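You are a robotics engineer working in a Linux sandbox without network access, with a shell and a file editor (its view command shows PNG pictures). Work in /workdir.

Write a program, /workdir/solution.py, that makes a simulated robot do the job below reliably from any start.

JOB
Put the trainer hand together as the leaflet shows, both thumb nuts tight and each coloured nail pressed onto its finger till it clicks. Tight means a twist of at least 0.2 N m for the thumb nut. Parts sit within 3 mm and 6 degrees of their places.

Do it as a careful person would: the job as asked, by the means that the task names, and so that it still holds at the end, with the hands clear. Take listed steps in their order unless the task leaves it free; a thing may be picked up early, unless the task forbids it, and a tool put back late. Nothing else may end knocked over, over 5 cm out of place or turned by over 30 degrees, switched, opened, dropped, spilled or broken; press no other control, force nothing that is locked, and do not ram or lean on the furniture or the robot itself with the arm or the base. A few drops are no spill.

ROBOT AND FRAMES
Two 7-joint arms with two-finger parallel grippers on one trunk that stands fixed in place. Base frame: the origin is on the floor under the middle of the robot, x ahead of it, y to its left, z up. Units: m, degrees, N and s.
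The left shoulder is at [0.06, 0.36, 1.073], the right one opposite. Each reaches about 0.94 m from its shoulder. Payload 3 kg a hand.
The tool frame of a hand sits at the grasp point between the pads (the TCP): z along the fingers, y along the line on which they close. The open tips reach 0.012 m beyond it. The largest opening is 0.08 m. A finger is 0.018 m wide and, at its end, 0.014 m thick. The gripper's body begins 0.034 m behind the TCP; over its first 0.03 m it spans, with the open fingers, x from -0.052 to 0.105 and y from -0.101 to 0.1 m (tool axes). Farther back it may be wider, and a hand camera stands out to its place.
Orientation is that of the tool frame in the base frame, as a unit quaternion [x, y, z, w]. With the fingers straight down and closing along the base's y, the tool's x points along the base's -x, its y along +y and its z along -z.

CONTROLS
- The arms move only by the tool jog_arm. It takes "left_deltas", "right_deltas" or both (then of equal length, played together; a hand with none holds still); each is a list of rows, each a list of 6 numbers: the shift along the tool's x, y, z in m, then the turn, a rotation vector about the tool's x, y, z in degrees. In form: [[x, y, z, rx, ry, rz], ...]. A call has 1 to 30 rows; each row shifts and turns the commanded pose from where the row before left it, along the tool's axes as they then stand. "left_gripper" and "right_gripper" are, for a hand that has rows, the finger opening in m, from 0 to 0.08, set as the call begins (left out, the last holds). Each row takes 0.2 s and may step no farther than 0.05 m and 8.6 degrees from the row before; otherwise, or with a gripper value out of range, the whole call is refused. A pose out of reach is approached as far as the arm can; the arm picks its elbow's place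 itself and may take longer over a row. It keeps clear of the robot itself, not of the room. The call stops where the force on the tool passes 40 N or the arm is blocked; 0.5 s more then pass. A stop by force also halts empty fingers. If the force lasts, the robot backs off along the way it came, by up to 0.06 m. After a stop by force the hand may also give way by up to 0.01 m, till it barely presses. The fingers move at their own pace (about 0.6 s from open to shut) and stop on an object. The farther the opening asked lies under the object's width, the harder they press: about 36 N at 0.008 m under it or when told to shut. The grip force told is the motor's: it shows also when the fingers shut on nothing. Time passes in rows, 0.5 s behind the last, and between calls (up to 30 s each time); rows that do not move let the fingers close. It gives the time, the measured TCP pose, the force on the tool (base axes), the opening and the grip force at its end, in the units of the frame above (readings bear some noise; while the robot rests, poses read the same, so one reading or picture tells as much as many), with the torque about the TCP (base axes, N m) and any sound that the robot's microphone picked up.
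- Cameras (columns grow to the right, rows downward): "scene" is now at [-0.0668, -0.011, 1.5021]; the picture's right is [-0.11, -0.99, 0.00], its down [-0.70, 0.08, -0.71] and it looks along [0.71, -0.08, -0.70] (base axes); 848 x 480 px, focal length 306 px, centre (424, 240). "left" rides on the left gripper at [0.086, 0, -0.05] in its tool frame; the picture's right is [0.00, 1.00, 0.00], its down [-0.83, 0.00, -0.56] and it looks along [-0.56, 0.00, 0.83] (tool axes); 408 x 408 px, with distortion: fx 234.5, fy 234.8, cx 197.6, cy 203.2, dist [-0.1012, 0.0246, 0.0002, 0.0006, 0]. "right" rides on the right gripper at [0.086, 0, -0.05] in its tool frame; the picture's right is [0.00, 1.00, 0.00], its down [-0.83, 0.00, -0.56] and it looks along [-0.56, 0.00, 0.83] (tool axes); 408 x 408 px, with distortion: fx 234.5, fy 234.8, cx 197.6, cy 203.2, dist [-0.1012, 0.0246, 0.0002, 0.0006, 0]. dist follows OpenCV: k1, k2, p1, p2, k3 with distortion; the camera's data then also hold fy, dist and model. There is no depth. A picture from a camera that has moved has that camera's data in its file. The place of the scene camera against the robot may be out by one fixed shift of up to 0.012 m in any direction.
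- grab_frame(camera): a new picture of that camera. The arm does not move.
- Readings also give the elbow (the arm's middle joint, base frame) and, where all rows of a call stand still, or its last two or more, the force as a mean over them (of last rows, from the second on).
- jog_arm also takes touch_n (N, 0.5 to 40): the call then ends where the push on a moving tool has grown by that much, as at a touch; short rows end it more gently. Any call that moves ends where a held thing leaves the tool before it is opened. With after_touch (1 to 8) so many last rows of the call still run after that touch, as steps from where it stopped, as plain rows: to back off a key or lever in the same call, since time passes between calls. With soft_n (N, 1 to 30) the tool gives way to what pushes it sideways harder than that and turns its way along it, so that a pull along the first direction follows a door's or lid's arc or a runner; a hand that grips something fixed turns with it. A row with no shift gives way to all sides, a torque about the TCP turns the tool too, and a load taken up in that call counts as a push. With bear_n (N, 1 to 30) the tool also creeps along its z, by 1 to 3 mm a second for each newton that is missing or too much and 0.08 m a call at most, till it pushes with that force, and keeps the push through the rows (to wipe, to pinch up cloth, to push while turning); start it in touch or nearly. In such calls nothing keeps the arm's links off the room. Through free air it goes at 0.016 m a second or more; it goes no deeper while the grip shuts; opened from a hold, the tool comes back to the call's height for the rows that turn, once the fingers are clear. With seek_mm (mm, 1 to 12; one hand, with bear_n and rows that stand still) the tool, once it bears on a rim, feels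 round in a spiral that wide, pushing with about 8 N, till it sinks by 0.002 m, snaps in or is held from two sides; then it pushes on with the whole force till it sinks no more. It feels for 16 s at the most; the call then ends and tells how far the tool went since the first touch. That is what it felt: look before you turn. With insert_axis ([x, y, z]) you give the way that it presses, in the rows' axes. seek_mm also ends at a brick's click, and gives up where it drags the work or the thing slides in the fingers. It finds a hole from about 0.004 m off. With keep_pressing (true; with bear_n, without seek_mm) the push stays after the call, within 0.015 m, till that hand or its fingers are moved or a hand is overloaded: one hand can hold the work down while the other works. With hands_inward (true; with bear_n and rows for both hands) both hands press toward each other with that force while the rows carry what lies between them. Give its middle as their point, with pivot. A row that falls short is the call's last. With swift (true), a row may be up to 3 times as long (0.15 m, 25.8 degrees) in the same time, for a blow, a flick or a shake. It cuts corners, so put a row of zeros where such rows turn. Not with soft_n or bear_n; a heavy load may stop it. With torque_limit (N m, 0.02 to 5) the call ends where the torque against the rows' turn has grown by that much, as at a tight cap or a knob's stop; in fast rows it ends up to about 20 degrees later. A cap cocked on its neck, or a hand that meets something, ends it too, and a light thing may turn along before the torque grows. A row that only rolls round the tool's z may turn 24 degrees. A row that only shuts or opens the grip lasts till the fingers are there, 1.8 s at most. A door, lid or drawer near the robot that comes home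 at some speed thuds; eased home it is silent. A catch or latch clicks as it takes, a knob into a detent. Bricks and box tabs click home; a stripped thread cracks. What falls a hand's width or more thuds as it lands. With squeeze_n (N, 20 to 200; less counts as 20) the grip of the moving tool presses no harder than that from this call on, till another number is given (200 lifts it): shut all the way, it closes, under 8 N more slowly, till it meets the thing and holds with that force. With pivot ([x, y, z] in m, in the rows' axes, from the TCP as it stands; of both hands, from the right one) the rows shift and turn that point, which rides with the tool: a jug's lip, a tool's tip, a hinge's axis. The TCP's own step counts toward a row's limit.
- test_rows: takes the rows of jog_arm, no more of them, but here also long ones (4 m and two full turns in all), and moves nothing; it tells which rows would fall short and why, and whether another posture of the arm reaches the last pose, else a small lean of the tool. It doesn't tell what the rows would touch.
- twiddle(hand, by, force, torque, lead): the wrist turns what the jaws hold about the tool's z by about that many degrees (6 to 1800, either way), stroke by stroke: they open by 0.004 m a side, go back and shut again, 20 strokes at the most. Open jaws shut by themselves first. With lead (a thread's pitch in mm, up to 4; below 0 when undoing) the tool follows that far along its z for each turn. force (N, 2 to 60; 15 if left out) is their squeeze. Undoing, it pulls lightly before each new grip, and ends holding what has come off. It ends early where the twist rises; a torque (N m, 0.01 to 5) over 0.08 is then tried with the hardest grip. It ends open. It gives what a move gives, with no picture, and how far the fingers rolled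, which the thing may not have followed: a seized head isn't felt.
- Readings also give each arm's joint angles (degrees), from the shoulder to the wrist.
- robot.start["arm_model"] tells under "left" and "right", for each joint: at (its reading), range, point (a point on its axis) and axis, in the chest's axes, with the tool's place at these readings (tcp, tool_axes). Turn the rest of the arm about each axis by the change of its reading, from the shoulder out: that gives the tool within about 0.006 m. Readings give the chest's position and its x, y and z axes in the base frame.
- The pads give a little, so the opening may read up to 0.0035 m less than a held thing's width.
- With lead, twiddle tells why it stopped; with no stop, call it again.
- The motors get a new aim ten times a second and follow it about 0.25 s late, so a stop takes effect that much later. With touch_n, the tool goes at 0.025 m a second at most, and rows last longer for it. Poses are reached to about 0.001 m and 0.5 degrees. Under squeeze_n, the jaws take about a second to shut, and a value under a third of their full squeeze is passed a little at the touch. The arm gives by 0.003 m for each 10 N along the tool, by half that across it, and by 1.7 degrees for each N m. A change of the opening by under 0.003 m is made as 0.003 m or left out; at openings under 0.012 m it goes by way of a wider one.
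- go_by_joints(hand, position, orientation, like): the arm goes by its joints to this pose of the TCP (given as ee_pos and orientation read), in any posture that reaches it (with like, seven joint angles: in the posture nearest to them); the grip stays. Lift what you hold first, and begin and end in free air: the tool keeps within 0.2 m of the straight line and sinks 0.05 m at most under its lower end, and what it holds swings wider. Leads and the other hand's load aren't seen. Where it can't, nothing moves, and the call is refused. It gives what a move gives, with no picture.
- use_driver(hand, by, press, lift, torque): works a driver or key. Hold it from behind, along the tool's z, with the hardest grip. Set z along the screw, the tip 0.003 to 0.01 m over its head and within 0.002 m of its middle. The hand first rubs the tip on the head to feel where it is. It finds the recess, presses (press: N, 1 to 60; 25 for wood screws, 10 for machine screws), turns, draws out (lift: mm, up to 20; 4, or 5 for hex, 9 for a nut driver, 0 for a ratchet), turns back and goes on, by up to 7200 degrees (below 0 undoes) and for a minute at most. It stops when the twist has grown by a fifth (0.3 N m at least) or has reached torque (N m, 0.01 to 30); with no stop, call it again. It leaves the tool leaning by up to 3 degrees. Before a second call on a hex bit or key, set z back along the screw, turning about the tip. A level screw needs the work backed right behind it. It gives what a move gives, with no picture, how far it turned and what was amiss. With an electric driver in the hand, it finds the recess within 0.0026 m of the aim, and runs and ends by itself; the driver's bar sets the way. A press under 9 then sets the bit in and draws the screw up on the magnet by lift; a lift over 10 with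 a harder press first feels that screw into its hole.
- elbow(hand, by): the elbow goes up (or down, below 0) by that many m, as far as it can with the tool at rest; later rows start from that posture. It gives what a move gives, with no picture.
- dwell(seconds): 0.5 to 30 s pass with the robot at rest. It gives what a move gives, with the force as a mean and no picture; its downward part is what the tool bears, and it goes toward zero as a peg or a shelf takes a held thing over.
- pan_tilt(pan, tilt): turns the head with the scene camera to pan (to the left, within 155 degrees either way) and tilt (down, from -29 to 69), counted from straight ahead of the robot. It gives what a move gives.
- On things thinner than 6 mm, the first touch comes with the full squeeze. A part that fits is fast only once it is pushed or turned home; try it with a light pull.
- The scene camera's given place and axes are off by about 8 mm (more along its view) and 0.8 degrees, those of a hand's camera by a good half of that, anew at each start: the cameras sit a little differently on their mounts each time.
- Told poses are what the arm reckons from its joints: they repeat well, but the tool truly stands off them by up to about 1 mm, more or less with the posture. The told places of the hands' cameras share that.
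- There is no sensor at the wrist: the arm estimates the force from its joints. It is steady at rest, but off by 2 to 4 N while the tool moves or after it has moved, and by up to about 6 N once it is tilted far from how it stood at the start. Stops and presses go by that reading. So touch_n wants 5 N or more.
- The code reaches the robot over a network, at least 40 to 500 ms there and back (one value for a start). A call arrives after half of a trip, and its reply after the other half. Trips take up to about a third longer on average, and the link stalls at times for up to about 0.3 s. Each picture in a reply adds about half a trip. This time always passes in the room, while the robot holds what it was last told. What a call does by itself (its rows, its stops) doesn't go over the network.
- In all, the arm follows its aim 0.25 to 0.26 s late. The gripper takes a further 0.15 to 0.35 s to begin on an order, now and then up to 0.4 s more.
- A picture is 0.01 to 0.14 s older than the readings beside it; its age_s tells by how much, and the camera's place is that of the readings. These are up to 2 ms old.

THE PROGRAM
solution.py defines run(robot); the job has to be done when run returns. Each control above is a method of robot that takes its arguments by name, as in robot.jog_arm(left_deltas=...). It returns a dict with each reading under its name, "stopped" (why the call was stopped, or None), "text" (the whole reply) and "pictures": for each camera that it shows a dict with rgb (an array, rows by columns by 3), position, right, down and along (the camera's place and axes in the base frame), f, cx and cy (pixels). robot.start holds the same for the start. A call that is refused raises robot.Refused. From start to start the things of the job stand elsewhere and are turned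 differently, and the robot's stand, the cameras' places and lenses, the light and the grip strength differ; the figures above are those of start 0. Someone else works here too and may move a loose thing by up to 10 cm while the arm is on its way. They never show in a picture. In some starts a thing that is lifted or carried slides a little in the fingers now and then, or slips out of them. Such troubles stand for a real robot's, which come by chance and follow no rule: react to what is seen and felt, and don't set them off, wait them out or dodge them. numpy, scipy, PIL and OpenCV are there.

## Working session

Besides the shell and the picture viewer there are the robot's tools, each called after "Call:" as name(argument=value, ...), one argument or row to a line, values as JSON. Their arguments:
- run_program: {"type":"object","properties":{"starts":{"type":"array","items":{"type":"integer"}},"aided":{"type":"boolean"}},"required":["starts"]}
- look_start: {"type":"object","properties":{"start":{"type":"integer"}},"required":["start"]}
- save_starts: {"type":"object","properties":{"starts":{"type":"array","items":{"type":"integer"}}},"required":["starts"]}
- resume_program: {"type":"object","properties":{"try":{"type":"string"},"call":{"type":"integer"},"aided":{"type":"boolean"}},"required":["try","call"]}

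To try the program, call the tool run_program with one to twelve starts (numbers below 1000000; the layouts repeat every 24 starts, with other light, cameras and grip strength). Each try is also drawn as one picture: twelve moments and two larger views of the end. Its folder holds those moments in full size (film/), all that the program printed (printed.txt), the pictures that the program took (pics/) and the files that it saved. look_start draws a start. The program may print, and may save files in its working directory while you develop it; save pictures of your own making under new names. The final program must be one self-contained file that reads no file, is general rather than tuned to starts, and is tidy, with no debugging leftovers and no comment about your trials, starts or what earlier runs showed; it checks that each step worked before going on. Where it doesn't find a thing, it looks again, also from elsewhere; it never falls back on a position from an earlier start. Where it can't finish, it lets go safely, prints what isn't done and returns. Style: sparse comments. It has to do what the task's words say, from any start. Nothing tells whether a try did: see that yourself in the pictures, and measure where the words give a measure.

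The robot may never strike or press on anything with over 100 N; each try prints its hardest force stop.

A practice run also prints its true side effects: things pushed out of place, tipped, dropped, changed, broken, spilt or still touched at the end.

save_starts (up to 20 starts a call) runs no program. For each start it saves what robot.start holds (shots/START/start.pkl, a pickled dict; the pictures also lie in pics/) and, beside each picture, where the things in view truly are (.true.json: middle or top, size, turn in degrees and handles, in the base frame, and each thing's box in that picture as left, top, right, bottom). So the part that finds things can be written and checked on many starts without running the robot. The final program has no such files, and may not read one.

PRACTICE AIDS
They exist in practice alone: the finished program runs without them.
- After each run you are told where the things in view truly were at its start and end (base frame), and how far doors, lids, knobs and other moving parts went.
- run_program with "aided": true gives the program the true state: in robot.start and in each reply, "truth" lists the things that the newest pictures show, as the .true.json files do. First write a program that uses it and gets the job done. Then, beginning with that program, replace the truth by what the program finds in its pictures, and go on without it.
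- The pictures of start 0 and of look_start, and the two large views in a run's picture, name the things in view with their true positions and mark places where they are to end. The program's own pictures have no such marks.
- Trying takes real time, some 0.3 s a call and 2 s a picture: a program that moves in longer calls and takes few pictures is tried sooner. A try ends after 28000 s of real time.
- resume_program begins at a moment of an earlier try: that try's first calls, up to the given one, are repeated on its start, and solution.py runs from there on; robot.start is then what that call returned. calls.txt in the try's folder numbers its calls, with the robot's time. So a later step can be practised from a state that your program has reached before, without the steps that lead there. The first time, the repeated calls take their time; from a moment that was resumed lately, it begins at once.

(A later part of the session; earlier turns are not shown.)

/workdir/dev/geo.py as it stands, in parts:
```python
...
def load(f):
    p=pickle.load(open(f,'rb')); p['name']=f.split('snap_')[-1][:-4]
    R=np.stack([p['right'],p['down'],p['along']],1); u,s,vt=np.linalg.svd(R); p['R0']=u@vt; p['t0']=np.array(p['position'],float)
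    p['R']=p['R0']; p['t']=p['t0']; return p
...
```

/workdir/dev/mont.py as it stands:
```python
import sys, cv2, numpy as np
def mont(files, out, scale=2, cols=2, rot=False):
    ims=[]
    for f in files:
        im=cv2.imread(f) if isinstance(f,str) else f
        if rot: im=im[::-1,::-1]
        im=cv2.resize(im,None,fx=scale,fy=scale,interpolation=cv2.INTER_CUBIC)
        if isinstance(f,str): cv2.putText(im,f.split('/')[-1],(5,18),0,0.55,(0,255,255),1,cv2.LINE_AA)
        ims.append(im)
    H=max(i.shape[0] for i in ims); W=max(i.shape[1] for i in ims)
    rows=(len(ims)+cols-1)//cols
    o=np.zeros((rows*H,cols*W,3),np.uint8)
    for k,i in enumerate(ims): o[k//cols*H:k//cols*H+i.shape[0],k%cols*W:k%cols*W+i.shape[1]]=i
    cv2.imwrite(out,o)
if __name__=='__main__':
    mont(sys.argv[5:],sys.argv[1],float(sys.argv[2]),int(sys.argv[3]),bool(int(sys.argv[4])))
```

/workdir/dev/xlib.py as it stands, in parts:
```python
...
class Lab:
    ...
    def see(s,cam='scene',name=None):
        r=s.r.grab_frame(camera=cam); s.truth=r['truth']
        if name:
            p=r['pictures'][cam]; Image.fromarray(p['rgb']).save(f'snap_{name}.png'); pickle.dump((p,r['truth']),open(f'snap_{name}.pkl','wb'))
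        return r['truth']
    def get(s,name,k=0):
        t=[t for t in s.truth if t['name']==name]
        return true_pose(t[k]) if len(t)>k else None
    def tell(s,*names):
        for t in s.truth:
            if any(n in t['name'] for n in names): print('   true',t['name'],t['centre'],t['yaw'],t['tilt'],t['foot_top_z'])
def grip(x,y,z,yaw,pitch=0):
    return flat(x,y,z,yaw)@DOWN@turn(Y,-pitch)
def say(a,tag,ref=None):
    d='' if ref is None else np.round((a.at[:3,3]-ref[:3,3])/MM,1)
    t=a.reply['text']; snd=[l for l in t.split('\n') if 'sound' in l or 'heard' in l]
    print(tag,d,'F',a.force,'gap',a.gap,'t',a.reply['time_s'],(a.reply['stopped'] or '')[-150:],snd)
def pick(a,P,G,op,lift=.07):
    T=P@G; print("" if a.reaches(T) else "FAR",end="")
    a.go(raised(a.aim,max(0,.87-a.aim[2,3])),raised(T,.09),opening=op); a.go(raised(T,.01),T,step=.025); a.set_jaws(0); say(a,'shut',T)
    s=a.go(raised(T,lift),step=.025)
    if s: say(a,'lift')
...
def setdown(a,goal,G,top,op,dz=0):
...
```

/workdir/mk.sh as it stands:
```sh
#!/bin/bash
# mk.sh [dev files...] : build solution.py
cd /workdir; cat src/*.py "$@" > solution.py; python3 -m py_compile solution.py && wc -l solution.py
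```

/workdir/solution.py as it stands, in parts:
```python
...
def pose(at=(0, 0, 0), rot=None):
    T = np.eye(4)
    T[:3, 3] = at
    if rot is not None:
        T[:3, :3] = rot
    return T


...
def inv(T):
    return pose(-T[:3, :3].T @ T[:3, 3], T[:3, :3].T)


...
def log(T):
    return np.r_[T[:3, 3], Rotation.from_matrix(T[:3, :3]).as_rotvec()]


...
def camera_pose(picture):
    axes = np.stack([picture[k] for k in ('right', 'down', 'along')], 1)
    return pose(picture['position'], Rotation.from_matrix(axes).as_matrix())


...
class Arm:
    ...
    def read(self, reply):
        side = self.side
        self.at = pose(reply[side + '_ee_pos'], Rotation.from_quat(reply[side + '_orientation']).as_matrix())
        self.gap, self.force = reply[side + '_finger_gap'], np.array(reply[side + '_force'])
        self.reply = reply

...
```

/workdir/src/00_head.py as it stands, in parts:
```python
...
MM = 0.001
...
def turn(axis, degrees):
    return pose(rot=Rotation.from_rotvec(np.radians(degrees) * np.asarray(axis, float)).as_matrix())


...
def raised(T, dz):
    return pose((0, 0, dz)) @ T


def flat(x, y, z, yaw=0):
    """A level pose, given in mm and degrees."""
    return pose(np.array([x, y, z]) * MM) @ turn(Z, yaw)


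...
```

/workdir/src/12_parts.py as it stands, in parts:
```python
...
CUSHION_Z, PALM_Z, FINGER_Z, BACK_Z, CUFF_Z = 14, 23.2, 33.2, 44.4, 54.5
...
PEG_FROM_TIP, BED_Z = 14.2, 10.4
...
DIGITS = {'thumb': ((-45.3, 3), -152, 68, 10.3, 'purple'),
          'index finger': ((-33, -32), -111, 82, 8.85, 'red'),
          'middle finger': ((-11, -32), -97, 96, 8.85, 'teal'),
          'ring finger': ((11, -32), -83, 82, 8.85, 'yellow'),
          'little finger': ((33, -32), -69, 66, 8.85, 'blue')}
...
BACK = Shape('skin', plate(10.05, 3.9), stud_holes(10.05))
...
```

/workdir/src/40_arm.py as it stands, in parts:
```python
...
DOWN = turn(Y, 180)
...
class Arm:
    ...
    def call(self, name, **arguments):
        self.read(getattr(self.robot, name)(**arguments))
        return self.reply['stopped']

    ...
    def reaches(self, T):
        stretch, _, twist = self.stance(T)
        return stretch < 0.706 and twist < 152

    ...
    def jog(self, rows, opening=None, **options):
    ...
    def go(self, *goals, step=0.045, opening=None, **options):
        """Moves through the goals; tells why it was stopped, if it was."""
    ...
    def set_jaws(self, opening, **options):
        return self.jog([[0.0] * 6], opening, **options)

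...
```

View /workdir/pics/a.png

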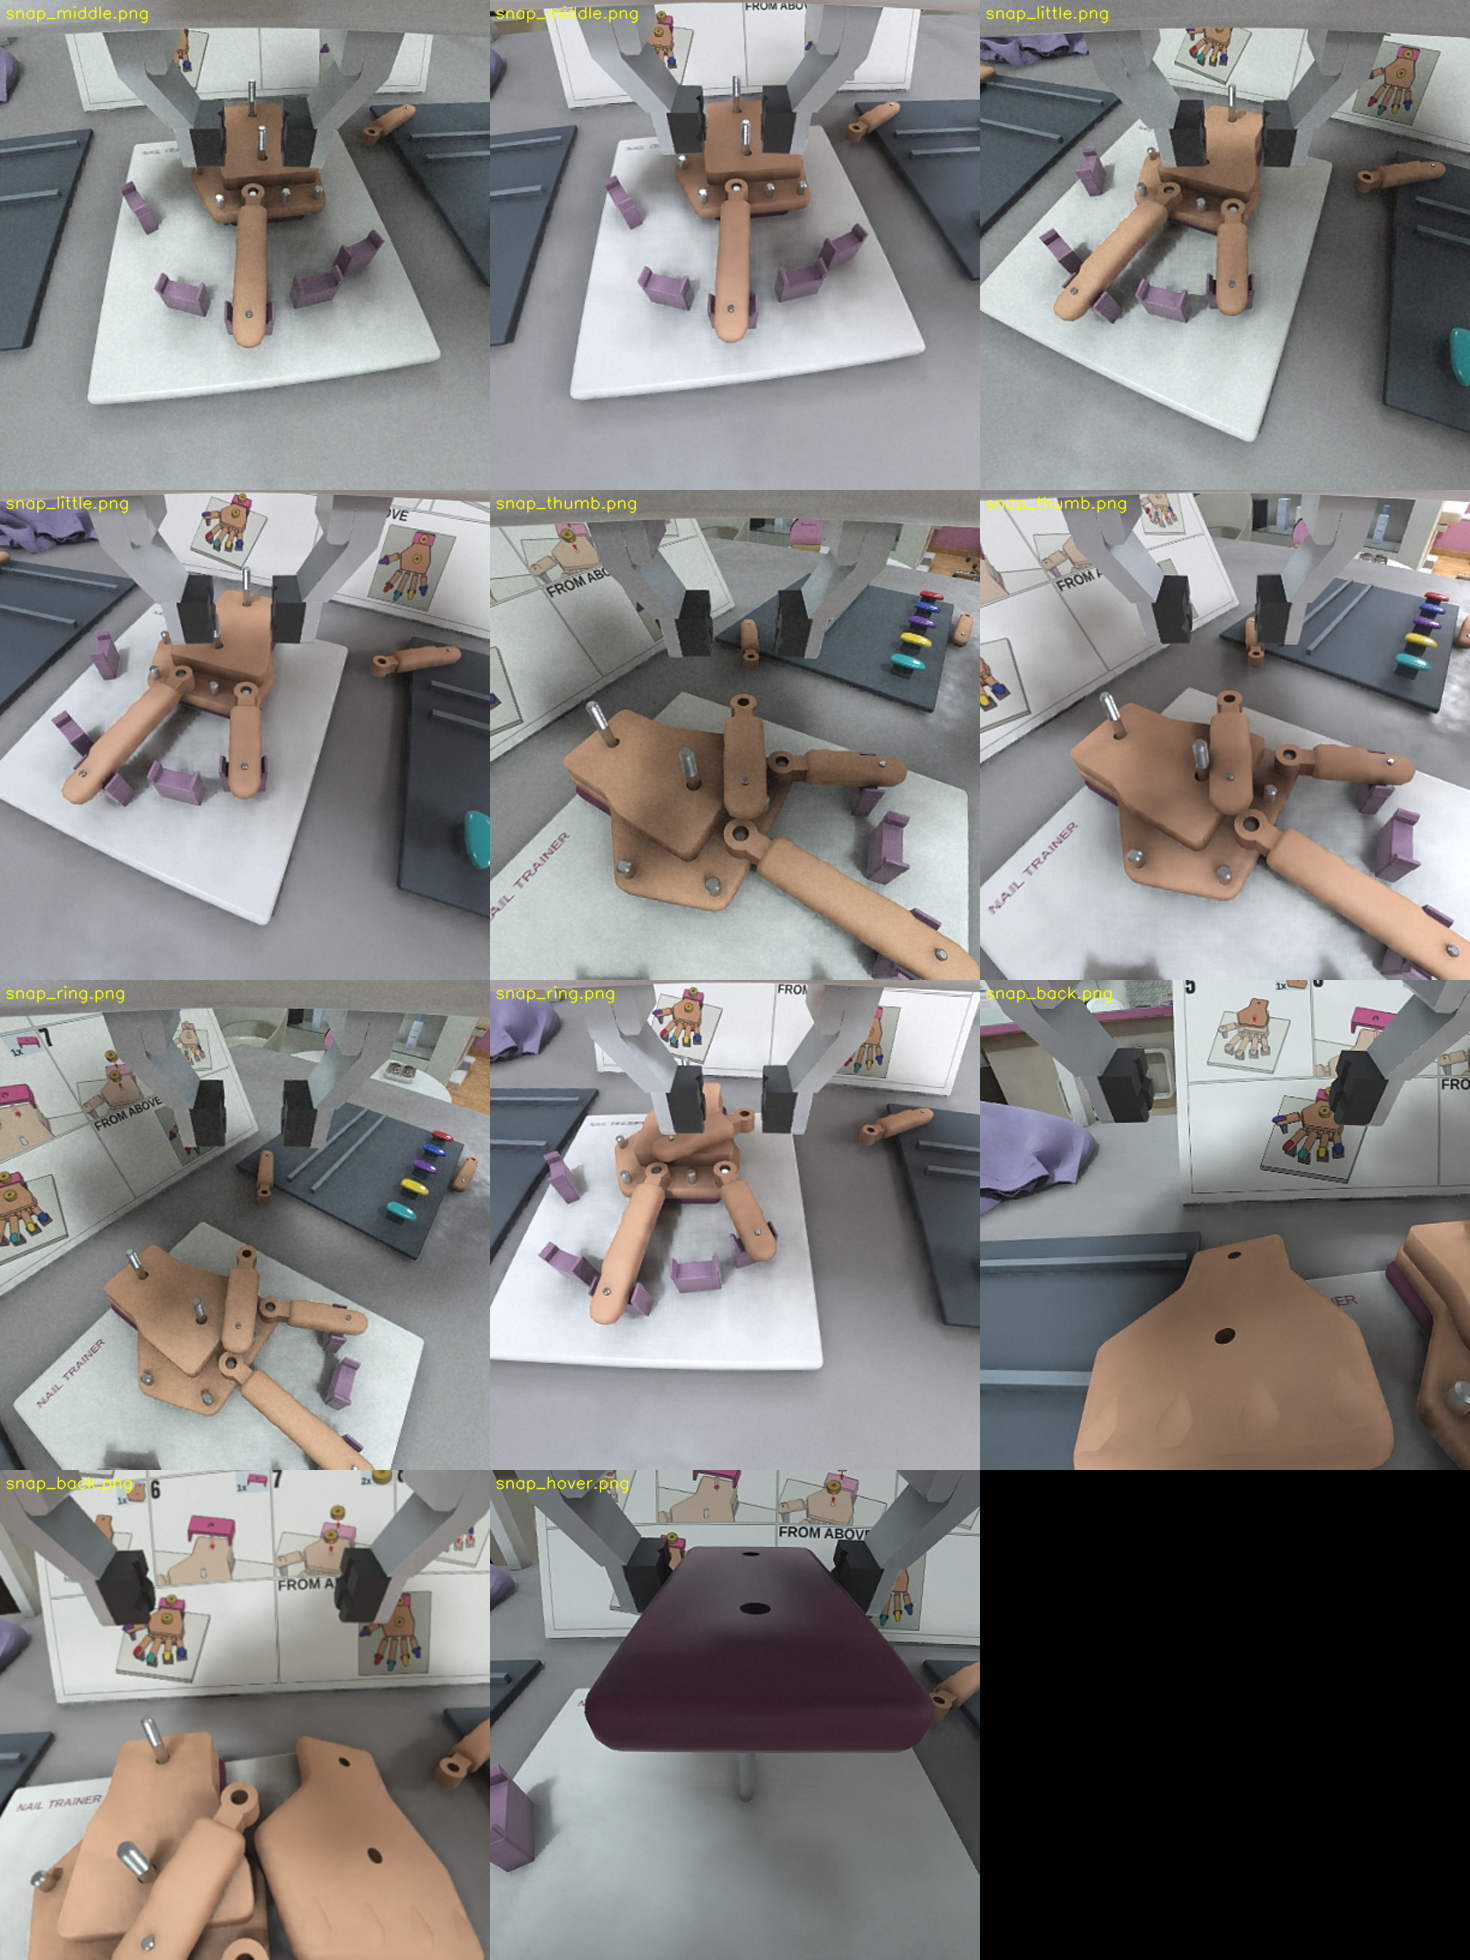

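```bash
cd /workdir
sed -n 30,42p runs/011_start13/calls.txt
sed -i 's/s=a.go(raised(a.aim,max(0,H(top+12)\[2,3\]-a.aim\[2,3\])),H(top+12),H(top+3),step=.03)/s=a.go(raised(a.aim,max(0,.845-a.aim[2,3])),raised(H(0),.845-H(0)[2,3]),H(top+3),step=.03)/' dev/xlib.py
cat > dev/e8.py <<'EOF'
def run(robot):
    g=Lab(robot); a=g.L; b=g.R
    PR=flat(480,-480,1000)@DOWN; PL=flat(480,480,1000)@DOWN
    t0=[dict(name=n,centre=c,yaw=y) for n,c,y in (('trainer hand base',[.739,.034,.777],-91),('trainer hand back',[.828,.408,.76],-90),('trainer thumb',[.81,-.31,.762],-90),('trainer medium finger',[.652,-.315,.748],177),('trainer medium finger',[.851,-.126,.755],34))]
    g.truth=t0; B=g.get('trainer hand base'); Pm=B@flat(0,0,FINGER_Z)
    for name,P in (('thumb',g.get('trainer thumb')),('ring finger',g.get('trainer medium finger',0)),('index finger',g.get('trainer medium finger',1))):
        pin,ang,L,half,_=DIGITS[name]
        goal=Pm@flat(*pin,0,ang)@turn(Y,-8)
        for yaw,pitch in ((180,8),(0,0),(180,16),(0,-15),(0,15),(180,-20),(0,-30),(180,-30),(0,-40)):
            G=grip(L/2-2,0,17.5+abs(pitch)*.05,yaw,pitch)
            if b.reaches(P@G) and b.reaches(goal@G) and b.reaches(raised(goal@G,.05)): break
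        else:
            print('none for',name); continue
        print(name,yaw,pitch)
        pick(b,P,G,.032,.05); setdown(b,goal,G,9.5,half*2*MM+.003,3.5); g.see('right',name.split()[0]); g.tell(*(['medium'] if 'finger' in name else ['trainer thumb'])); g.truth=t0
    b.go(PR)
    G=grip(0,56,16.5,90,20); pick(a,g.get('trainer hand back'),G,.07); setdown(a,B@flat(0,0,BACK_Z),G,30,.062); g.see('left','back'); g.tell('back','palm')
    a.go(PL)
EOF
./mk.sh dev/xlib.py dev/e8.py
```

```text
30 60.1 s grab_frame
31 63.6 s jog_arm
32 66.1 s jog_arm
33 67.6 s jog_arm
34 68.8 s jog_arm
35 71.7 s jog_arm
36 72.9 s jog_arm
37 74.3 s jog_arm
38 75.5 s jog_arm
39 75.7 s grab_frame
40 78.2 s jog_arm
41 80.0 s jog_arm
42 81.3 s jog_arm
619 solution.py
```

Call:
resume_program(
  try="011_start13",
  call=38,
  aided=true,
)

```text
start 13: the program crashed; ended at 76 s after 0 calls; force stops 0; side effects: none; picture: runs/012_start13/film.png
truly, at the start (base frame, m): trainer hand base middle [0.739, 0.034, 0.777], turned -91.0 degrees; hand cushion middle [0.83, 0.218, 0.76], turned -90.0 degrees; trainer palm middle [0.828, 0.307, 0.766], turned -90.0 degrees; trainer hand back middle [0.828, 0.408, 0.76], turned -90.0 degrees; wrist cuff middle [0.657, 0.308, 0.755], turned 163.0 degrees; trainer thumb middle [0.81, -0.31, 0.762], turned -90.0 degrees; trainer medium finger middle [0.851, -0.126, 0.755], turned 34.0 degrees; trainer long finger middle [0.811, -0.21, 0.763], turned -90.0 degrees; trainer medium finger middle [0.652, -0.315, 0.748], turned 177.0 degrees; trainer short finger middle [0.809, -0.26, 0.762], turned -90.0 degrees; thumb nut middle [0.653, 0.389, 0.747], turned 162.0 degrees; thumb nut middle [0.737, 0.371, 0.755], turned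 -26.0 degrees; purple trainer nail middle [0.701, -0.26, 0.763], turned -90.0 degrees; red trainer nail middle [0.701, -0.36, 0.763], turned -90.0 degrees; teal trainer nail middle [0.701, -0.16, 0.763], turned -90.0 degrees; yellow trainer nail middle [0.701, -0.21, 0.763], turned -90.0 degrees
truly, at the end (base frame, m): trainer hand base middle [0.739, 0.034, 0.777], turned -91.0 degrees; hand cushion middle [0.789, 0.021, 0.759], turned -91.0 degrees; trainer palm middle [0.788, 0.026, 0.775], turned -90.0 degrees; trainer hand back middle [0.828, 0.408, 0.76], turned -90.0 degrees; wrist cuff middle [0.657, 0.308, 0.755], turned 163.0 degrees; trainer thumb middle [0.81, -0.31, 0.762], turned -90.0 degrees; trainer medium finger middle [0.851, -0.126, 0.755], turned 34.0 degrees; trainer long finger middle [0.695, 0.039, 0.781], turned -99.0 degrees; trainer medium finger middle [0.652, -0.315, 0.748], turned 177.0 degrees; trainer short finger middle [0.711, -0.021, 0.781], turned -71.0 degrees; thumb nut middle [0.653, 0.389, 0.747], turned 162.0 degrees; thumb nut middle [0.737, 0.371, 0.755], turned -26.0 degrees; purple trainer nail middle [0.701, -0.26, 0.763], turned -90.0 degrees; teal trainer nail middle [0.701, -0.16, 0.763], turned -90.0 degrees; yellow trainer nail middle [0.701, -0.21, 0.763], turned -90.0 degrees; right trainer hand board middle [0.782, -0.26, 0.751], turned -90.0 degrees
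Traceback (most recent call last):
  File "solution.py", line 603, in run
    g=Lab(robot); a=g.L; b=g.R
  File "solution.py", line 569, in __init__
    s.r=robot; s.L=Arm(robot,'left'); s.R=Arm(robot,'right'); s.truth=list(robot.start.get('truth') or [])
                   ~~~^^^^^^^^^^^^^^
  File "solution.py", line 493, in __init__
    self.eye = Eye(inv(self.at) @ camera_pose(robot.start['pictures'][side]))
                                              ~~~~~~~~~~~~~~~~~~~~~~~^^^^^^
KeyError: 'left'
```

```bash
cd /workdir; ls runs | tail -2; python3 dev/mont.py pics/a.png 1.2 4 1 runs/012*/snap_*.png; tail -3 runs/012*/calls.txt
```

```text
011_start37
012_start13
36 72.9 s jog_arm
37 74.3 s jog_arm
38 75.5 s jog_arm[ WARN:0@0.012] global loadsave.cpp:275 findDecoder imread_('runs/012*/snap_*.png'): can't open/read file: check file path/integrity
Traceback (most recent call last):
  File "/workdir/dev/mont.py", line 16, in <module>
    mont(sys.argv[5:],sys.argv[1],float(sys.argv[2]),int(sys.argv[3]),bool(int(sys.argv[4])))
    ~~~~^^^^^^^^^^^^^^^^^^^^^^^^^^^^^^^^^^^^^^^^^^^^^^^^^^^^^^^^^^^^^^^^^^^^^^^^^^^^^^^^^^^^^
  File "/workdir/dev/mont.py", line 6, in mont
    if rot: im=im[::-1,::-1]
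               ~~^^^^^^^^^^^
TypeError: 'NoneType' object is not subscriptable
```

View /workdir/pics/a.png

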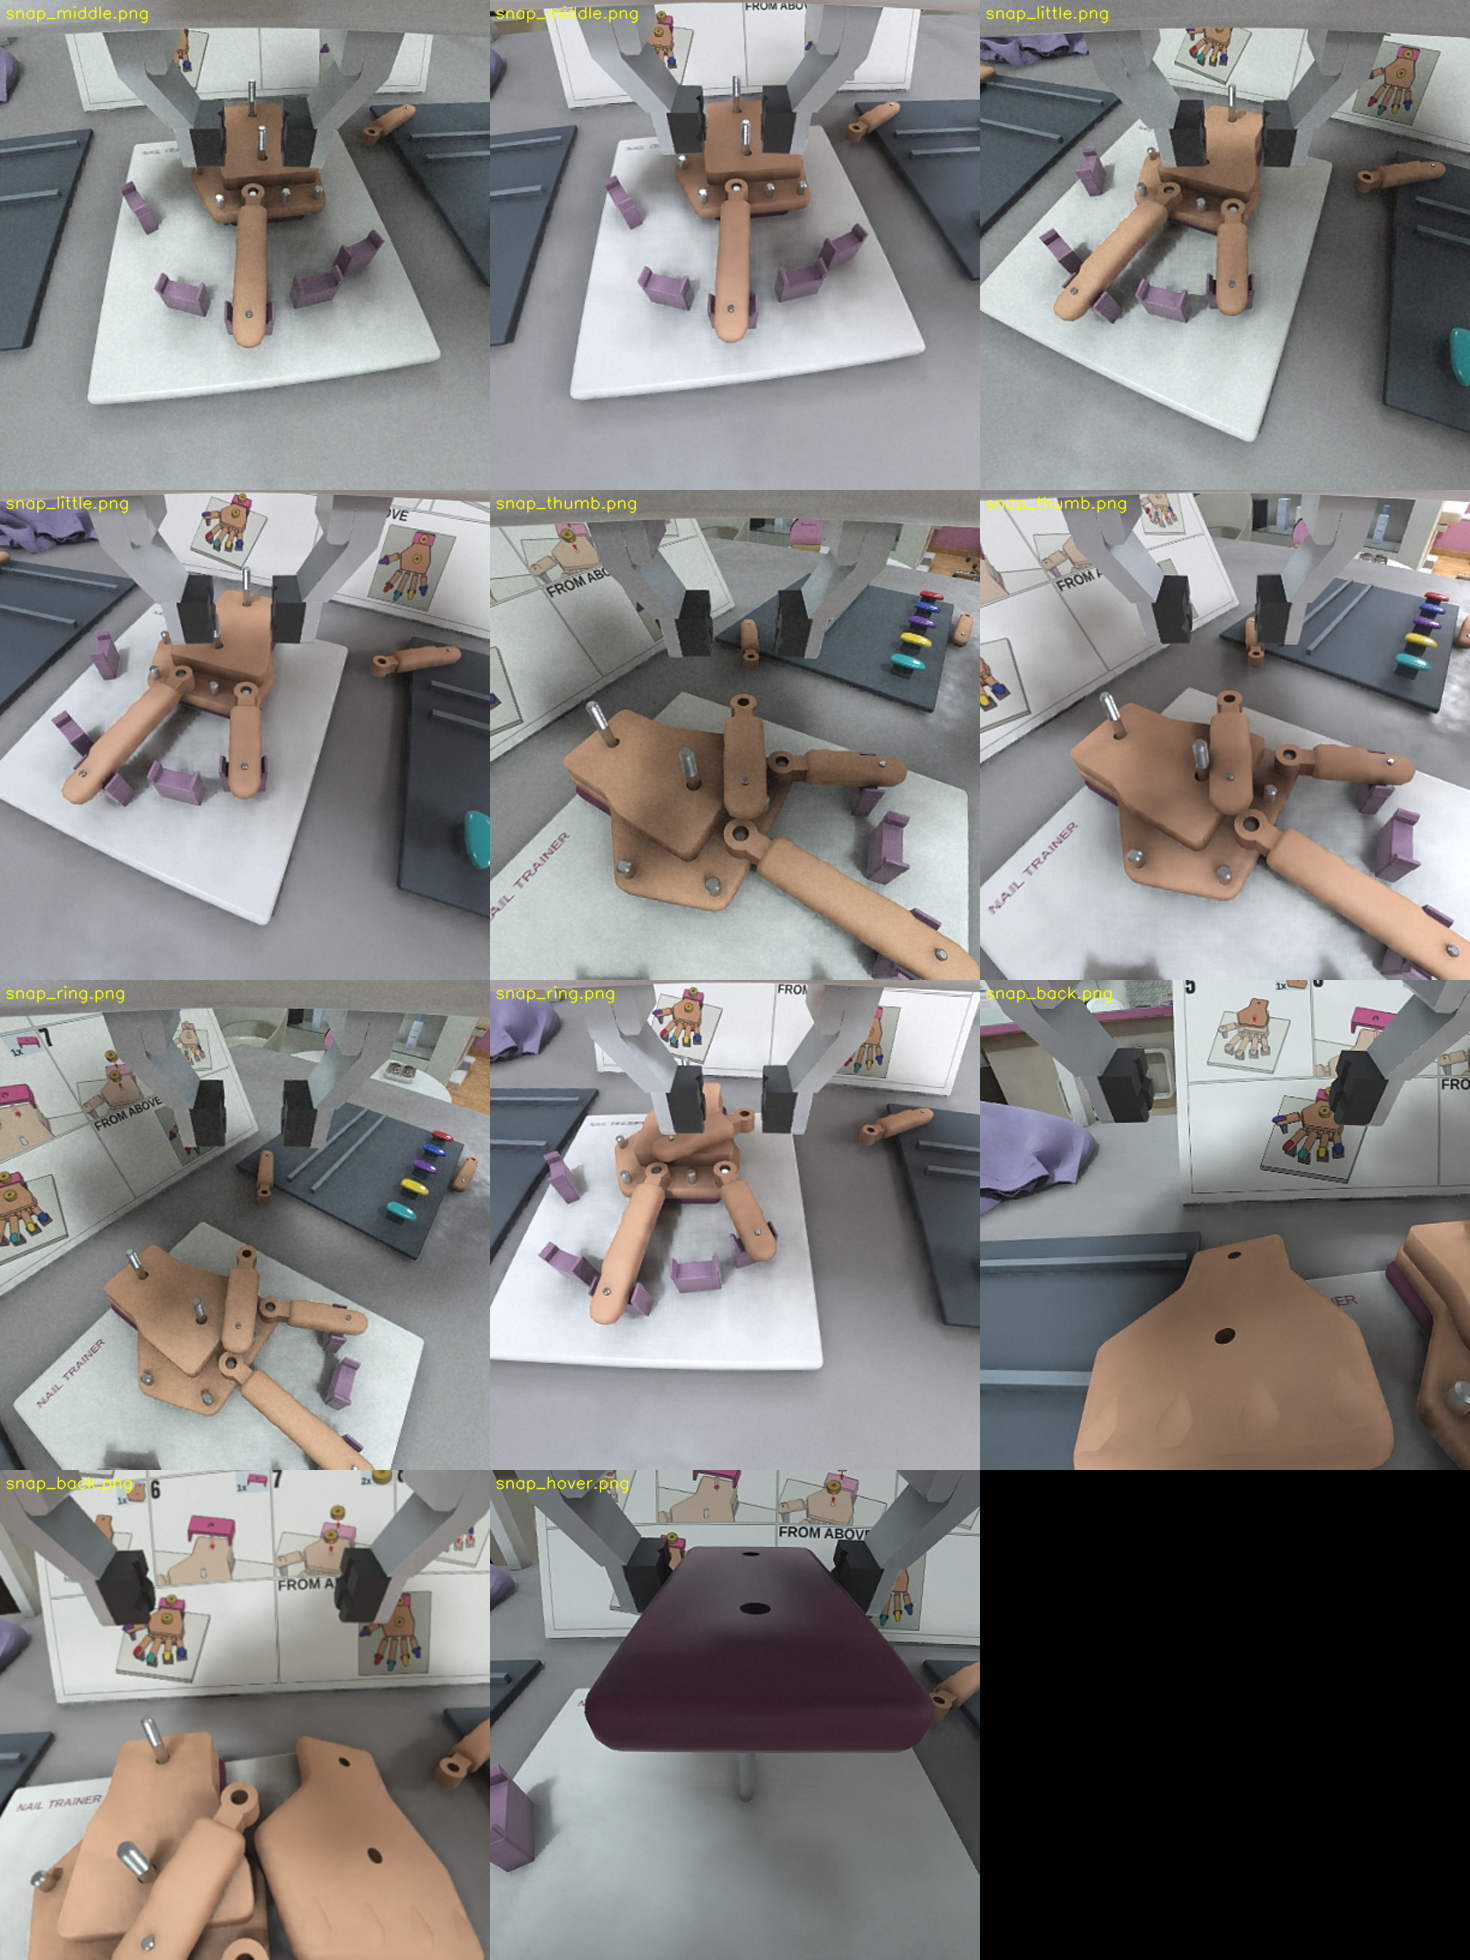

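```bash
cd /workdir; python3 - <<'EOF'
exec(open('solution.py').read())
import pickle
for s in (0,1,2,13):
    st=pickle.load(open(f'shots/{s}/start.pkl','rb'))
    for h in ('left','right'):
        T=pose(st[h+'_ee_pos'],Rotation.from_quat(st[h+'_orientation']).as_matrix())
        print(s,h,np.round(log(inv(T)@camera_pose(st['pictures'][h]))*[1000,1000,1000,57.3,57.3,57.3],2))
EOF
python3 - <<'EOF'
s=open('/workdir/dev/xlib.py').read()
s=s.replace("        s.r=robot; s.L=","""        if 'left' not in robot.start.get('pictures',{}):
            am=robot.start['arm_model']; st=robot.dwell(seconds=1); st['pictures']={h:robot.grab_frame(camera=h)['pictures'][h] for h in ('left','right')}; st['arm_model']=am; robot.start=st
        s.r=robot; s.L=""")
open('/workdir/dev/xlib.py','w').write(s)
EOF
./mk.sh dev/xlib.py dev/e8.py
```

```text
0 left [ 84.7    0.4  -50.4  -26.72 -26.82  87.09]
0 right [ 86.6   -1.17 -49.9  -26.82 -26.79  87.05]
1 left [ 85.     0.4  -50.   -26.86 -26.82  87.03]
1 right [ 86.3   -1.   -49.6  -26.89 -26.83  87.08]
2 left [ 84.3    0.4  -50.4  -26.74 -26.71  87.05]
2 right [ 86.    -1.1  -49.58 -26.65 -26.7   87.04]
13 left [ 84.7    0.43 -50.27 -26.75 -26.76  87.06]
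13 right [ 86.3   -1.13 -49.9  -26.82 -26.77  87.14]
621 solution.py
```

Call:
resume_program(
  try="011_start13",
  call=38,
  aided=true,
)

```text
start 13: the program ran to its end; ended at 140 s after 25 calls; force stops 0; side effects: none; picture: runs/013_start13/film.png
truly, at the start (base frame, m): trainer hand base middle [0.739, 0.034, 0.777], turned -91.0 degrees; hand cushion middle [0.83, 0.218, 0.76], turned -90.0 degrees; trainer palm middle [0.828, 0.307, 0.766], turned -90.0 degrees; trainer hand back middle [0.828, 0.408, 0.76], turned -90.0 degrees; wrist cuff middle [0.657, 0.308, 0.755], turned 163.0 degrees; trainer thumb middle [0.81, -0.31, 0.762], turned -90.0 degrees; trainer medium finger middle [0.851, -0.126, 0.755], turned 34.0 degrees; trainer long finger middle [0.811, -0.21, 0.763], turned -90.0 degrees; trainer medium finger middle [0.652, -0.315, 0.748], turned 177.0 degrees; trainer short finger middle [0.809, -0.26, 0.762], turned -90.0 degrees; thumb nut middle [0.653, 0.389, 0.747], turned 162.0 degrees; thumb nut middle [0.737, 0.371, 0.755], turned -26.0 degrees; purple trainer nail middle [0.701, -0.26, 0.763], turned -90.0 degrees; red trainer nail middle [0.701, -0.36, 0.763], turned -90.0 degrees; teal trainer nail middle [0.701, -0.16, 0.763], turned -90.0 degrees; yellow trainer nail middle [0.701, -0.21, 0.763], turned -90.0 degrees
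truly, at the end (base frame, m): trainer hand base middle [0.738, 0.034, 0.777], turned -91.0 degrees; hand cushion middle [0.788, 0.02, 0.759], turned -91.0 degrees; trainer palm middle [0.787, 0.026, 0.775], turned -90.0 degrees; trainer hand back middle [0.787, 0.027, 0.791], turned -91.0 degrees; wrist cuff middle [0.657, 0.308, 0.755], turned 163.0 degrees; trainer thumb middle [0.809, -0.31, 0.762], turned -90.0 degrees; trainer medium finger middle [0.851, -0.127, 0.755], turned 34.0 degrees; trainer long finger middle [0.694, 0.039, 0.781], turned -100.0 degrees; trainer medium finger middle [0.7, 0.006, 0.781], turned -85.0 degrees; trainer short finger middle [0.71, -0.021, 0.781], turned -73.0 degrees; thumb nut middle [0.653, 0.389, 0.747], turned 162.0 degrees; thumb nut middle [0.737, 0.371, 0.755], turned -26.0 degrees; purple trainer nail middle [0.701, -0.26, 0.763], turned -90.0 degrees; red trainer nail middle [0.701, -0.36, 0.763], turned -90.0 degrees; teal trainer nail middle [0.701, -0.16, 0.763], turned -90.0 degrees; yellow trainer nail middle [0.701, -0.21, 0.763], turned -90.0 degrees
truly, parts that move: pink mailer right front ear turns from 90 (shut) to 0 (open) degrees: -0 at the start, -0 to -0 on the way, -0 at the end; pink mailer front wall turns from 90 (shut) to 0 (open) degrees: 0 at the start, 0 to 0 on the way, 0 at the end; pink mailer left front ear turns from 90 (shut) to 0 (open) degrees: -0 at the start, -0 to -0 on the way, -0 at the end; nail bar stool seat turns from 0 (shut) to 360 (open) degrees: 0 at the start, 0 to 0 on the way, 0 at the end
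none for thumb
ring finger 180 8
shut [ 3.6 -0.3  3.4] F [ 0.7 -1.6  9.4] gap 0.0165 t 85.2  []
down [-0.7 -0.1 11. ] F [ 1.5  0.4 -1.4] gap 0.0165 t 92.0 row 2 (right hand): the force on the tool changed by as much as was asked; the commanded pose now lies on the row's line, as far along as the tool got []
   seek [-0.0006, -0.0022, 0.0] None
after seek [-0.9 -1.8  5.2] F [-3.4  3.6  9.6] gap 0.0165 t 109.6  []
   true trainer medium finger [0.851, -0.127, 0.755] 34.0 0 [0.748, 0.763]
   true trainer medium finger [0.7, 0.006, 0.781] -85.0 0 [0.774, 0.789]
none for index finger
shut [ 0.1 -0.5 -0.1] F [-0.7 -0.7 -0.6] gap 0.0518 t 125.7  []
down [-0.1  0.   0.7] F [-0.2 -2.7 -1.1] gap 0.0518 t 133.2  []
   true trainer palm [0.787, 0.026, 0.775] -90.0 0 [0.764, 0.785]
   true trainer hand back [0.787, 0.027, 0.791] -91.0 0 [0.785, 0.797]
```

```bash
cd /workdir; tail -2 runs/013*/calls.txt; cat > dev/e9.py <<'EOF'
def brief(a):
    for k,v in a.reply.items():
        if not k.startswith(('left','right','chest','head','text','pictures','truth','time')): print('      ',k,':',v)
    for l in a.reply['text'].split('\n'):
        if ':' not in l or 'sound' in l or 'heard' in l: print('      |',l)
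def run(robot):
    g=Lab(robot); a=g.L; b=g.R
    PR=flat(480,-480,1000)@DOWN; PL=flat(480,480,1000)@DOWN
    t0=[dict(name=n,centre=c,yaw=y) for n,c,y in (('trainer hand base',[.7385,.034,.777],-91),('thumb nut',[.737,.371,.755],-26),('teal trainer nail',[.701,-.16,.763],-90),('blue trainer nail',[.701,-.31,.763],-90),('trainer long finger',[.6943,.039,.781],-99.3),('trainer short finger',[.71,-.021,.781],-72))]
    g.truth=t0; B=g.get('trainer hand base'); N=g.get('thumb nut'); N=pose(N[:3,3])
    for nail,fin,L,z in (('teal','long',96,12.3),('blue','short',66,11.3)):
        g.truth=t0; P=g.get(nail+' trainer nail'); goal=g.get(f'trainer {fin} finger')@flat(L-PEG_FROM_TIP,0,BED_Z)
        G=grip(2,0,z,180,0); pick(b,P,G,.03,.05); H=lambda z: raised(goal,z*MM)@G
        b.go(H(45),H(6),step=.03); g.see('right',nail+'0'); g.tell(nail,fin)
        b.go(H(-3),step=.002,touch_n=6); say(b,'touch',H(0)); brief(b); g.see('right',nail+'1'); g.tell(nail)
        if nail=='teal':
            b.jog([[0.]*6]*2,bear_n=25,seek_mm=3); say(b,'seek',H(0)); brief(b)
        else:
            b.go(raised(b.aim,-.008),step=.001,touch_n=25); say(b,'press',H(0)); brief(b)
        g.see('right',nail+'2'); g.tell(nail)
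        b.go(raised(b.at,.0015)); say(b,'relax',H(0)); b.set_jaws(.022); say(b,'open',H(0)); b.go(H(45)); g.see('right',nail+'3'); g.tell(nail,fin)
    b.go(PR)
    G=grip(0,0,17,0,0); pick(a,N,G,.04); goal=pose((B@flat(0,0,55.5))[:3,3]); H=lambda z: raised(goal,z*MM)@G
    a.go(H(45),H(18),step=.03); g.see('left','nut0'); g.tell('nut')
    a.go(H(-3),step=.003,touch_n=6); say(a,'touch',H(0)); brief(a); g.see('left','nut1'); g.tell('nut')
    for k in range(2):
        a.call('twiddle',hand='left',by=360,force=15,torque=.25,lead=1.0); a.aim=a.at; say(a,'twiddle',H(0)); brief(a); print(a.reply['left_joint angles'][6]); g.see('left',f'nut{k+2}'); g.tell('nut')
EOF
./mk.sh dev/xlib.py dev/e9.py
```

```text
62 135.9 s grab_frame
63 140.3 s jog_arm
630 solution.py
```

Call:
resume_program(
  try="013_start13",
  call=63,
  aided=true,
)

```text
start 13: the program ran to its end; ended at 255 s after 44 calls; force stops 0; side effects: none; picture: runs/014_start13/film.png
truly, at the start (base frame, m): trainer hand base middle [0.739, 0.034, 0.777], turned -91.0 degrees; hand cushion middle [0.83, 0.218, 0.76], turned -90.0 degrees; trainer palm middle [0.828, 0.307, 0.766], turned -90.0 degrees; trainer hand back middle [0.828, 0.408, 0.76], turned -90.0 degrees; wrist cuff middle [0.657, 0.308, 0.755], turned 163.0 degrees; trainer thumb middle [0.81, -0.31, 0.762], turned -90.0 degrees; trainer medium finger middle [0.851, -0.126, 0.755], turned 34.0 degrees; trainer long finger middle [0.811, -0.21, 0.763], turned -90.0 degrees; trainer medium finger middle [0.652, -0.315, 0.748], turned 177.0 degrees; trainer short finger middle [0.809, -0.26, 0.762], turned -90.0 degrees; thumb nut middle [0.653, 0.389, 0.747], turned 162.0 degrees; thumb nut middle [0.737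, 0.371, 0.755], turned -26.0 degrees; purple trainer nail middle [0.701, -0.26, 0.763], turned -90.0 degrees; red trainer nail middle [0.701, -0.36, 0.763], turned -90.0 degrees; teal trainer nail middle [0.701, -0.16, 0.763], turned -90.0 degrees; yellow trainer nail middle [0.701, -0.21, 0.763], turned -90.0 degrees
truly, at the end (base frame, m): trainer hand base middle [0.738, 0.034, 0.777], turned -91.0 degrees; hand cushion middle [0.789, 0.021, 0.759], turned -91.0 degrees; trainer palm middle [0.786, 0.027, 0.775], turned -91.0 degrees; trainer hand back middle [0.787, 0.027, 0.791], turned -92.0 degrees; wrist cuff middle [0.657, 0.308, 0.755], turned 163.0 degrees; trainer thumb middle [0.809, -0.31, 0.762], turned -90.0 degrees; trainer medium finger middle [0.851, -0.127, 0.755], turned 34.0 degrees; trainer long finger middle [0.694, 0.04, 0.781], turned -99.0 degrees; trainer medium finger middle [0.7, 0.008, 0.781], turned -85.0 degrees; trainer short finger middle [0.709, -0.02, 0.781], turned -71.0 degrees; thumb nut middle [0.77, 0.022, 0.807], turned -23.0 degrees; purple trainer nail middle [0.701, -0.26, 0.763], turned -90.0 degrees; red trainer nail middle [0.701, -0.36, 0.763], turned -90.0 degrees; teal trainer nail middle [0.651, 0.047, 0.788], turned -101.0 degrees; yellow trainer nail middle [0.701, -0.21, 0.763], turned -90.0 degrees; trainer hand leaflet middle [1.03, -0.008, 0.873], turned -91.0 degrees
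truly, parts that move: pink mailer right front ear turns from 90 (shut) to 0 (open) degrees: -0 at the start, -0 to -0 on the way, -0 at the end; pink mailer front wall turns from 90 (shut) to 0 (open) degrees: 0 at the start, 0 to 0 on the way, 0 at the end; pink mailer left front ear turns from 90 (shut) to 0 (open) degrees: -0 at the start, -0 to -0 on the way, -0 at the end; nail bar stool seat turns from 0 (shut) to 360 (open) degrees: 0 at the start, 0 to 0 on the way, 0 at the end
.03, 0.794] -73.0 0 [0.791, 0.797]
touch [1.  0.5 2.9] F [0.9 1.6 1.6] gap 0.0151 t 179.8 row 5 (right hand): the force on the tool changed by as much as was asked; the commanded pose now lies on the row's line, as far along as the tool got []
       stopped : stopped in row 5 (right hand): the force on the tool changed by as much as was asked; the commanded pose now lies on the row's line, as far along as the tool got
       stopped in row 5 (right hand) : the force on the tool changed by as much as was asked; the commanded pose now lies on the row's line, as far along as the tool got
   true blue trainer nail [0.686, -0.029, 0.791] -73.0 1 [0.788, 0.795]
press [1.1 0.4 2.4] F [-0.9  1.8 13. ] gap 0.0151 t 182.6  []
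       stopped : None
   true blue trainer nail [0.686, -0.029, 0.79] -73.0 4 [0.786, 0.795]
relax [ 0.5 -0.2  2.9] F [0.5 1.6 1.3] gap 0.0151 t 184.0  []
open [ 0.5 -0.   3.3] F [0.6 1.5 0.2] gap 0.0221 t 185.4  []
   true trainer short finger [0.708, -0.021, 0.781] -71.0 0 [0.774, 0.789]
   true blue trainer nail [0.685, -0.037, 0.787] -66.0 42 [0.779, 0.796]
shut [-1.5 -0.3  0.5] F [-1.  -0.3  0.2] gap 0.0235 t 197.4  []
   true thumb nut [0.653, 0.389, 0.747] 162.0 0 [0.74, 0.754]
   true thumb nut [0.77, 0.022, 0.82] -24.0 0 [0.813, 0.828]
touch [-1.6  0.   7.4] F [-1.3 -0.5  0.7] gap 0.0235 t 205.1  row 6 (left hand): the force on the tool changed by as much as was asked; the commanded pose now lies on the row's line, as far along as the tool got []
       stopped : stopped in row 6 (left hand): the force on the tool changed by as much as was asked; the commanded pose now lies on the row's line, as far along as the tool got
       stopped in row 6 (left hand) : the force on the tool changed by as much as was asked; the commanded pose now lies on the row's line, as far along as the tool got
   true thumb nut [0.653, 0.389, 0.747] 162.0 0 [0.74, 0.754]
   true thumb nut [0.77, 0.022, 0.809] -24.0 0 [0.802, 0.816]
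twiddle [ 0.9 -0.2  6.3] F [-1.   0.5  0.4] gap 0.0375 t 225.2  []
       stopped : None
       fingers rolled : 360.0
       strokes : 3
-148.4
   true thumb nut [0.653, 0.389, 0.747] 162.0 0 [0.74, 0.754]
   true thumb nut [0.77, 0.022, 0.808] -23.0 0 [0.801, 0.815]
twiddle [-0.3  0.   5.4] F [-1.4 -0.7 -0.4] gap 0.0375 t 254.1  []
       stopped : None
       fingers rolled : 360.0
       strokes : 3
-147.0
   true thumb nut [0.653, 0.389, 0.747] 162.0 0 [0.74, 0.754]
   true thumb nut [0.77, 0.022, 0.807] -23.0 0 [0.8, 0.814]
```

```bash
cd /workdir; cut -c1-260 runs/014*/printed.txt | head -48
```

```text
shut [ 1.3 -0.2  1.8] F [1.1 1.2 0.4] gap 0.0151 t 149.0  []
   true trainer long finger [0.694, 0.039, 0.781] -100.0 0 [0.774, 0.789]
   true teal trainer nail [0.654, 0.045, 0.793] -100.0 0 [0.79, 0.796]
touch [2.  0.3 6.4] F [ 1.6 -0.3  0.7] gap 0.0151 t 155.2 row 4 (right hand): the force on the tool changed by as much as was asked; the commanded pose now lies on the row's line, as far along as the tool got []
       stopped : stopped in row 4 (right hand): the force on the tool changed by as much as was asked; the commanded pose now lies on the row's line, as far along as the tool got
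       stopped in row 4 (right hand) : the force on the tool changed by as much as was asked; the commanded pose now lies on the row's line, as far along as the tool got
   true teal trainer nail [0.654, 0.046, 0.791] -100.0 0 [0.788, 0.795]
seek [-2.4  1.7  2.2] F [1.1 0.2 2. ] gap 0.0151 t 163.7 stopped in row 2 (right hand): it sank and bears again, or is held from two sides; the commanded pose is now the measured one ['heard: snap']
       stopped : stopped in row 2 (right hand): it sank and bears again, or is held from two sides; the commanded pose is now the measured one
       the right tool went since the first touch : [-0.0041, 0.0012, -0.0041]
       heard : snap
       stopped in row 2 (right hand) : it sank and bears again, or is held from two sides; the commanded pose is now the measured one
      | heard: snap
   true teal trainer nail [0.65, 0.047, 0.788] -101.0 2 [0.785, 0.791]
relax [-2.3  1.3  2.8] F [ 1.1  0.6 -0.8] gap 0.0151 t 165.0  []
open [-1.4  1.4  2.9] F [0.4 0.7 0.1] gap 0.0221 t 166.3  []
   true trainer long finger [0.694, 0.04, 0.781] -99.0 0 [0.774, 0.789]
   true teal trainer nail [0.651, 0.047, 0.788] -101.0 0 [0.785, 0.791]
shut [ 0.1 -0.1 -1.6] F [ 0.8 -0.6 -1.8] gap 0.0151 t 173.1  []
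   true trainer short finger [0.709, -0.02, 0.781] -72.0 0 [0.774, 0.789]
   true blue trainer nail [0.685, -0.03, 0.794] -73.0 0 [0.791, 0.797]
touch [1.  0.5 2.9] F [0.9 1.6 1.6] gap 0.0151 t 179.8 row 5 (right hand): the force on the tool changed by as much as was asked; the commanded pose now lies on the row's line, as far along as the tool got []
       stopped : stopped in row 5 (right hand): the force on the tool changed by as much as was asked; the commanded pose now lies on the row's line, as far along as the tool got
       stopped in row 5 (right hand) : the force on the tool changed by as much as was asked; the commanded pose now lies on the row's line, as far along as the tool got
   true blue trainer nail [0.686, -0.029, 0.791] -73.0 1 [0.788, 0.795]
press [1.1 0.4 2.4] F [-0.9  1.8 13. ] gap 0.0151 t 182.6  []
       stopped : None
   true blue trainer nail [0.686, -0.029, 0.79] -73.0 4 [0.786, 0.795]
relax [ 0.5 -0.2  2.9] F [0.5 1.6 1.3] gap 0.0151 t 184.0  []
open [ 0.5 -0.   3.3] F [0.6 1.5 0.2] gap 0.0221 t 185.4  []
   true trainer short finger [0.708, -0.021, 0.781] -71.0 0 [0.774, 0.789]
   true blue trainer nail [0.685, -0.037, 0.787] -66.0 42 [0.779, 0.796]
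shut [-1.5 -0.3  0.5] F [-1.  -0.3  0.2] gap 0.0235 t 197.4  []
   true thumb nut [0.653, 0.389, 0.747] 162.0 0 [0.74, 0.754]
   true thumb nut [0.77, 0.022, 0.82] -24.0 0 [0.813, 0.828]
touch [-1.6  0.   7.4] F [-1.3 -0.5  0.7] gap 0.0235 t 205.1  row 6 (left hand): the force on the tool changed by as much as was asked; the commanded pose now lies on the row's line, as far along as the tool got []
       stopped : stopped in row 6 (left hand): the force on the tool changed by as much as was asked; the commanded pose now lies on the row's line, as far along as the tool got
       stopped in row 6 (left hand) : the force on the tool changed by as much as was asked; the commanded pose now lies on the row's line, as far along as the tool got
   true thumb nut [0.653, 0.389, 0.747] 162.0 0 [0.74, 0.754]
   true thumb nut [0.77, 0.022, 0.809] -24.0 0 [0.802, 0.816]
twiddle [ 0.9 -0.2  6.3] F [-1.   0.5  0.4] gap 0.0375 t 225.2  []
       stopped : None
       fingers rolled : 360.0
       strokes : 3
-148.4
   true thumb nut [0.653, 0.389, 0.747] 162.0 0 [0.74, 0.754]
   true thumb nut [0.77, 0.022, 0.808] -23.0 0 [0.801, 0.815]
twiddle [-0.3  0.   5.4] F [-1.4 -0.7 -0.4] gap 0.0375 t 254.1  []
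```

```bash
cd /workdir
python3 dev/mont.py pics/a.png 1.2 3 1 runs/014*/snap_{teal0,teal3,blue0,blue3,nut0,nut3}.png
```

```text
(no output)
```

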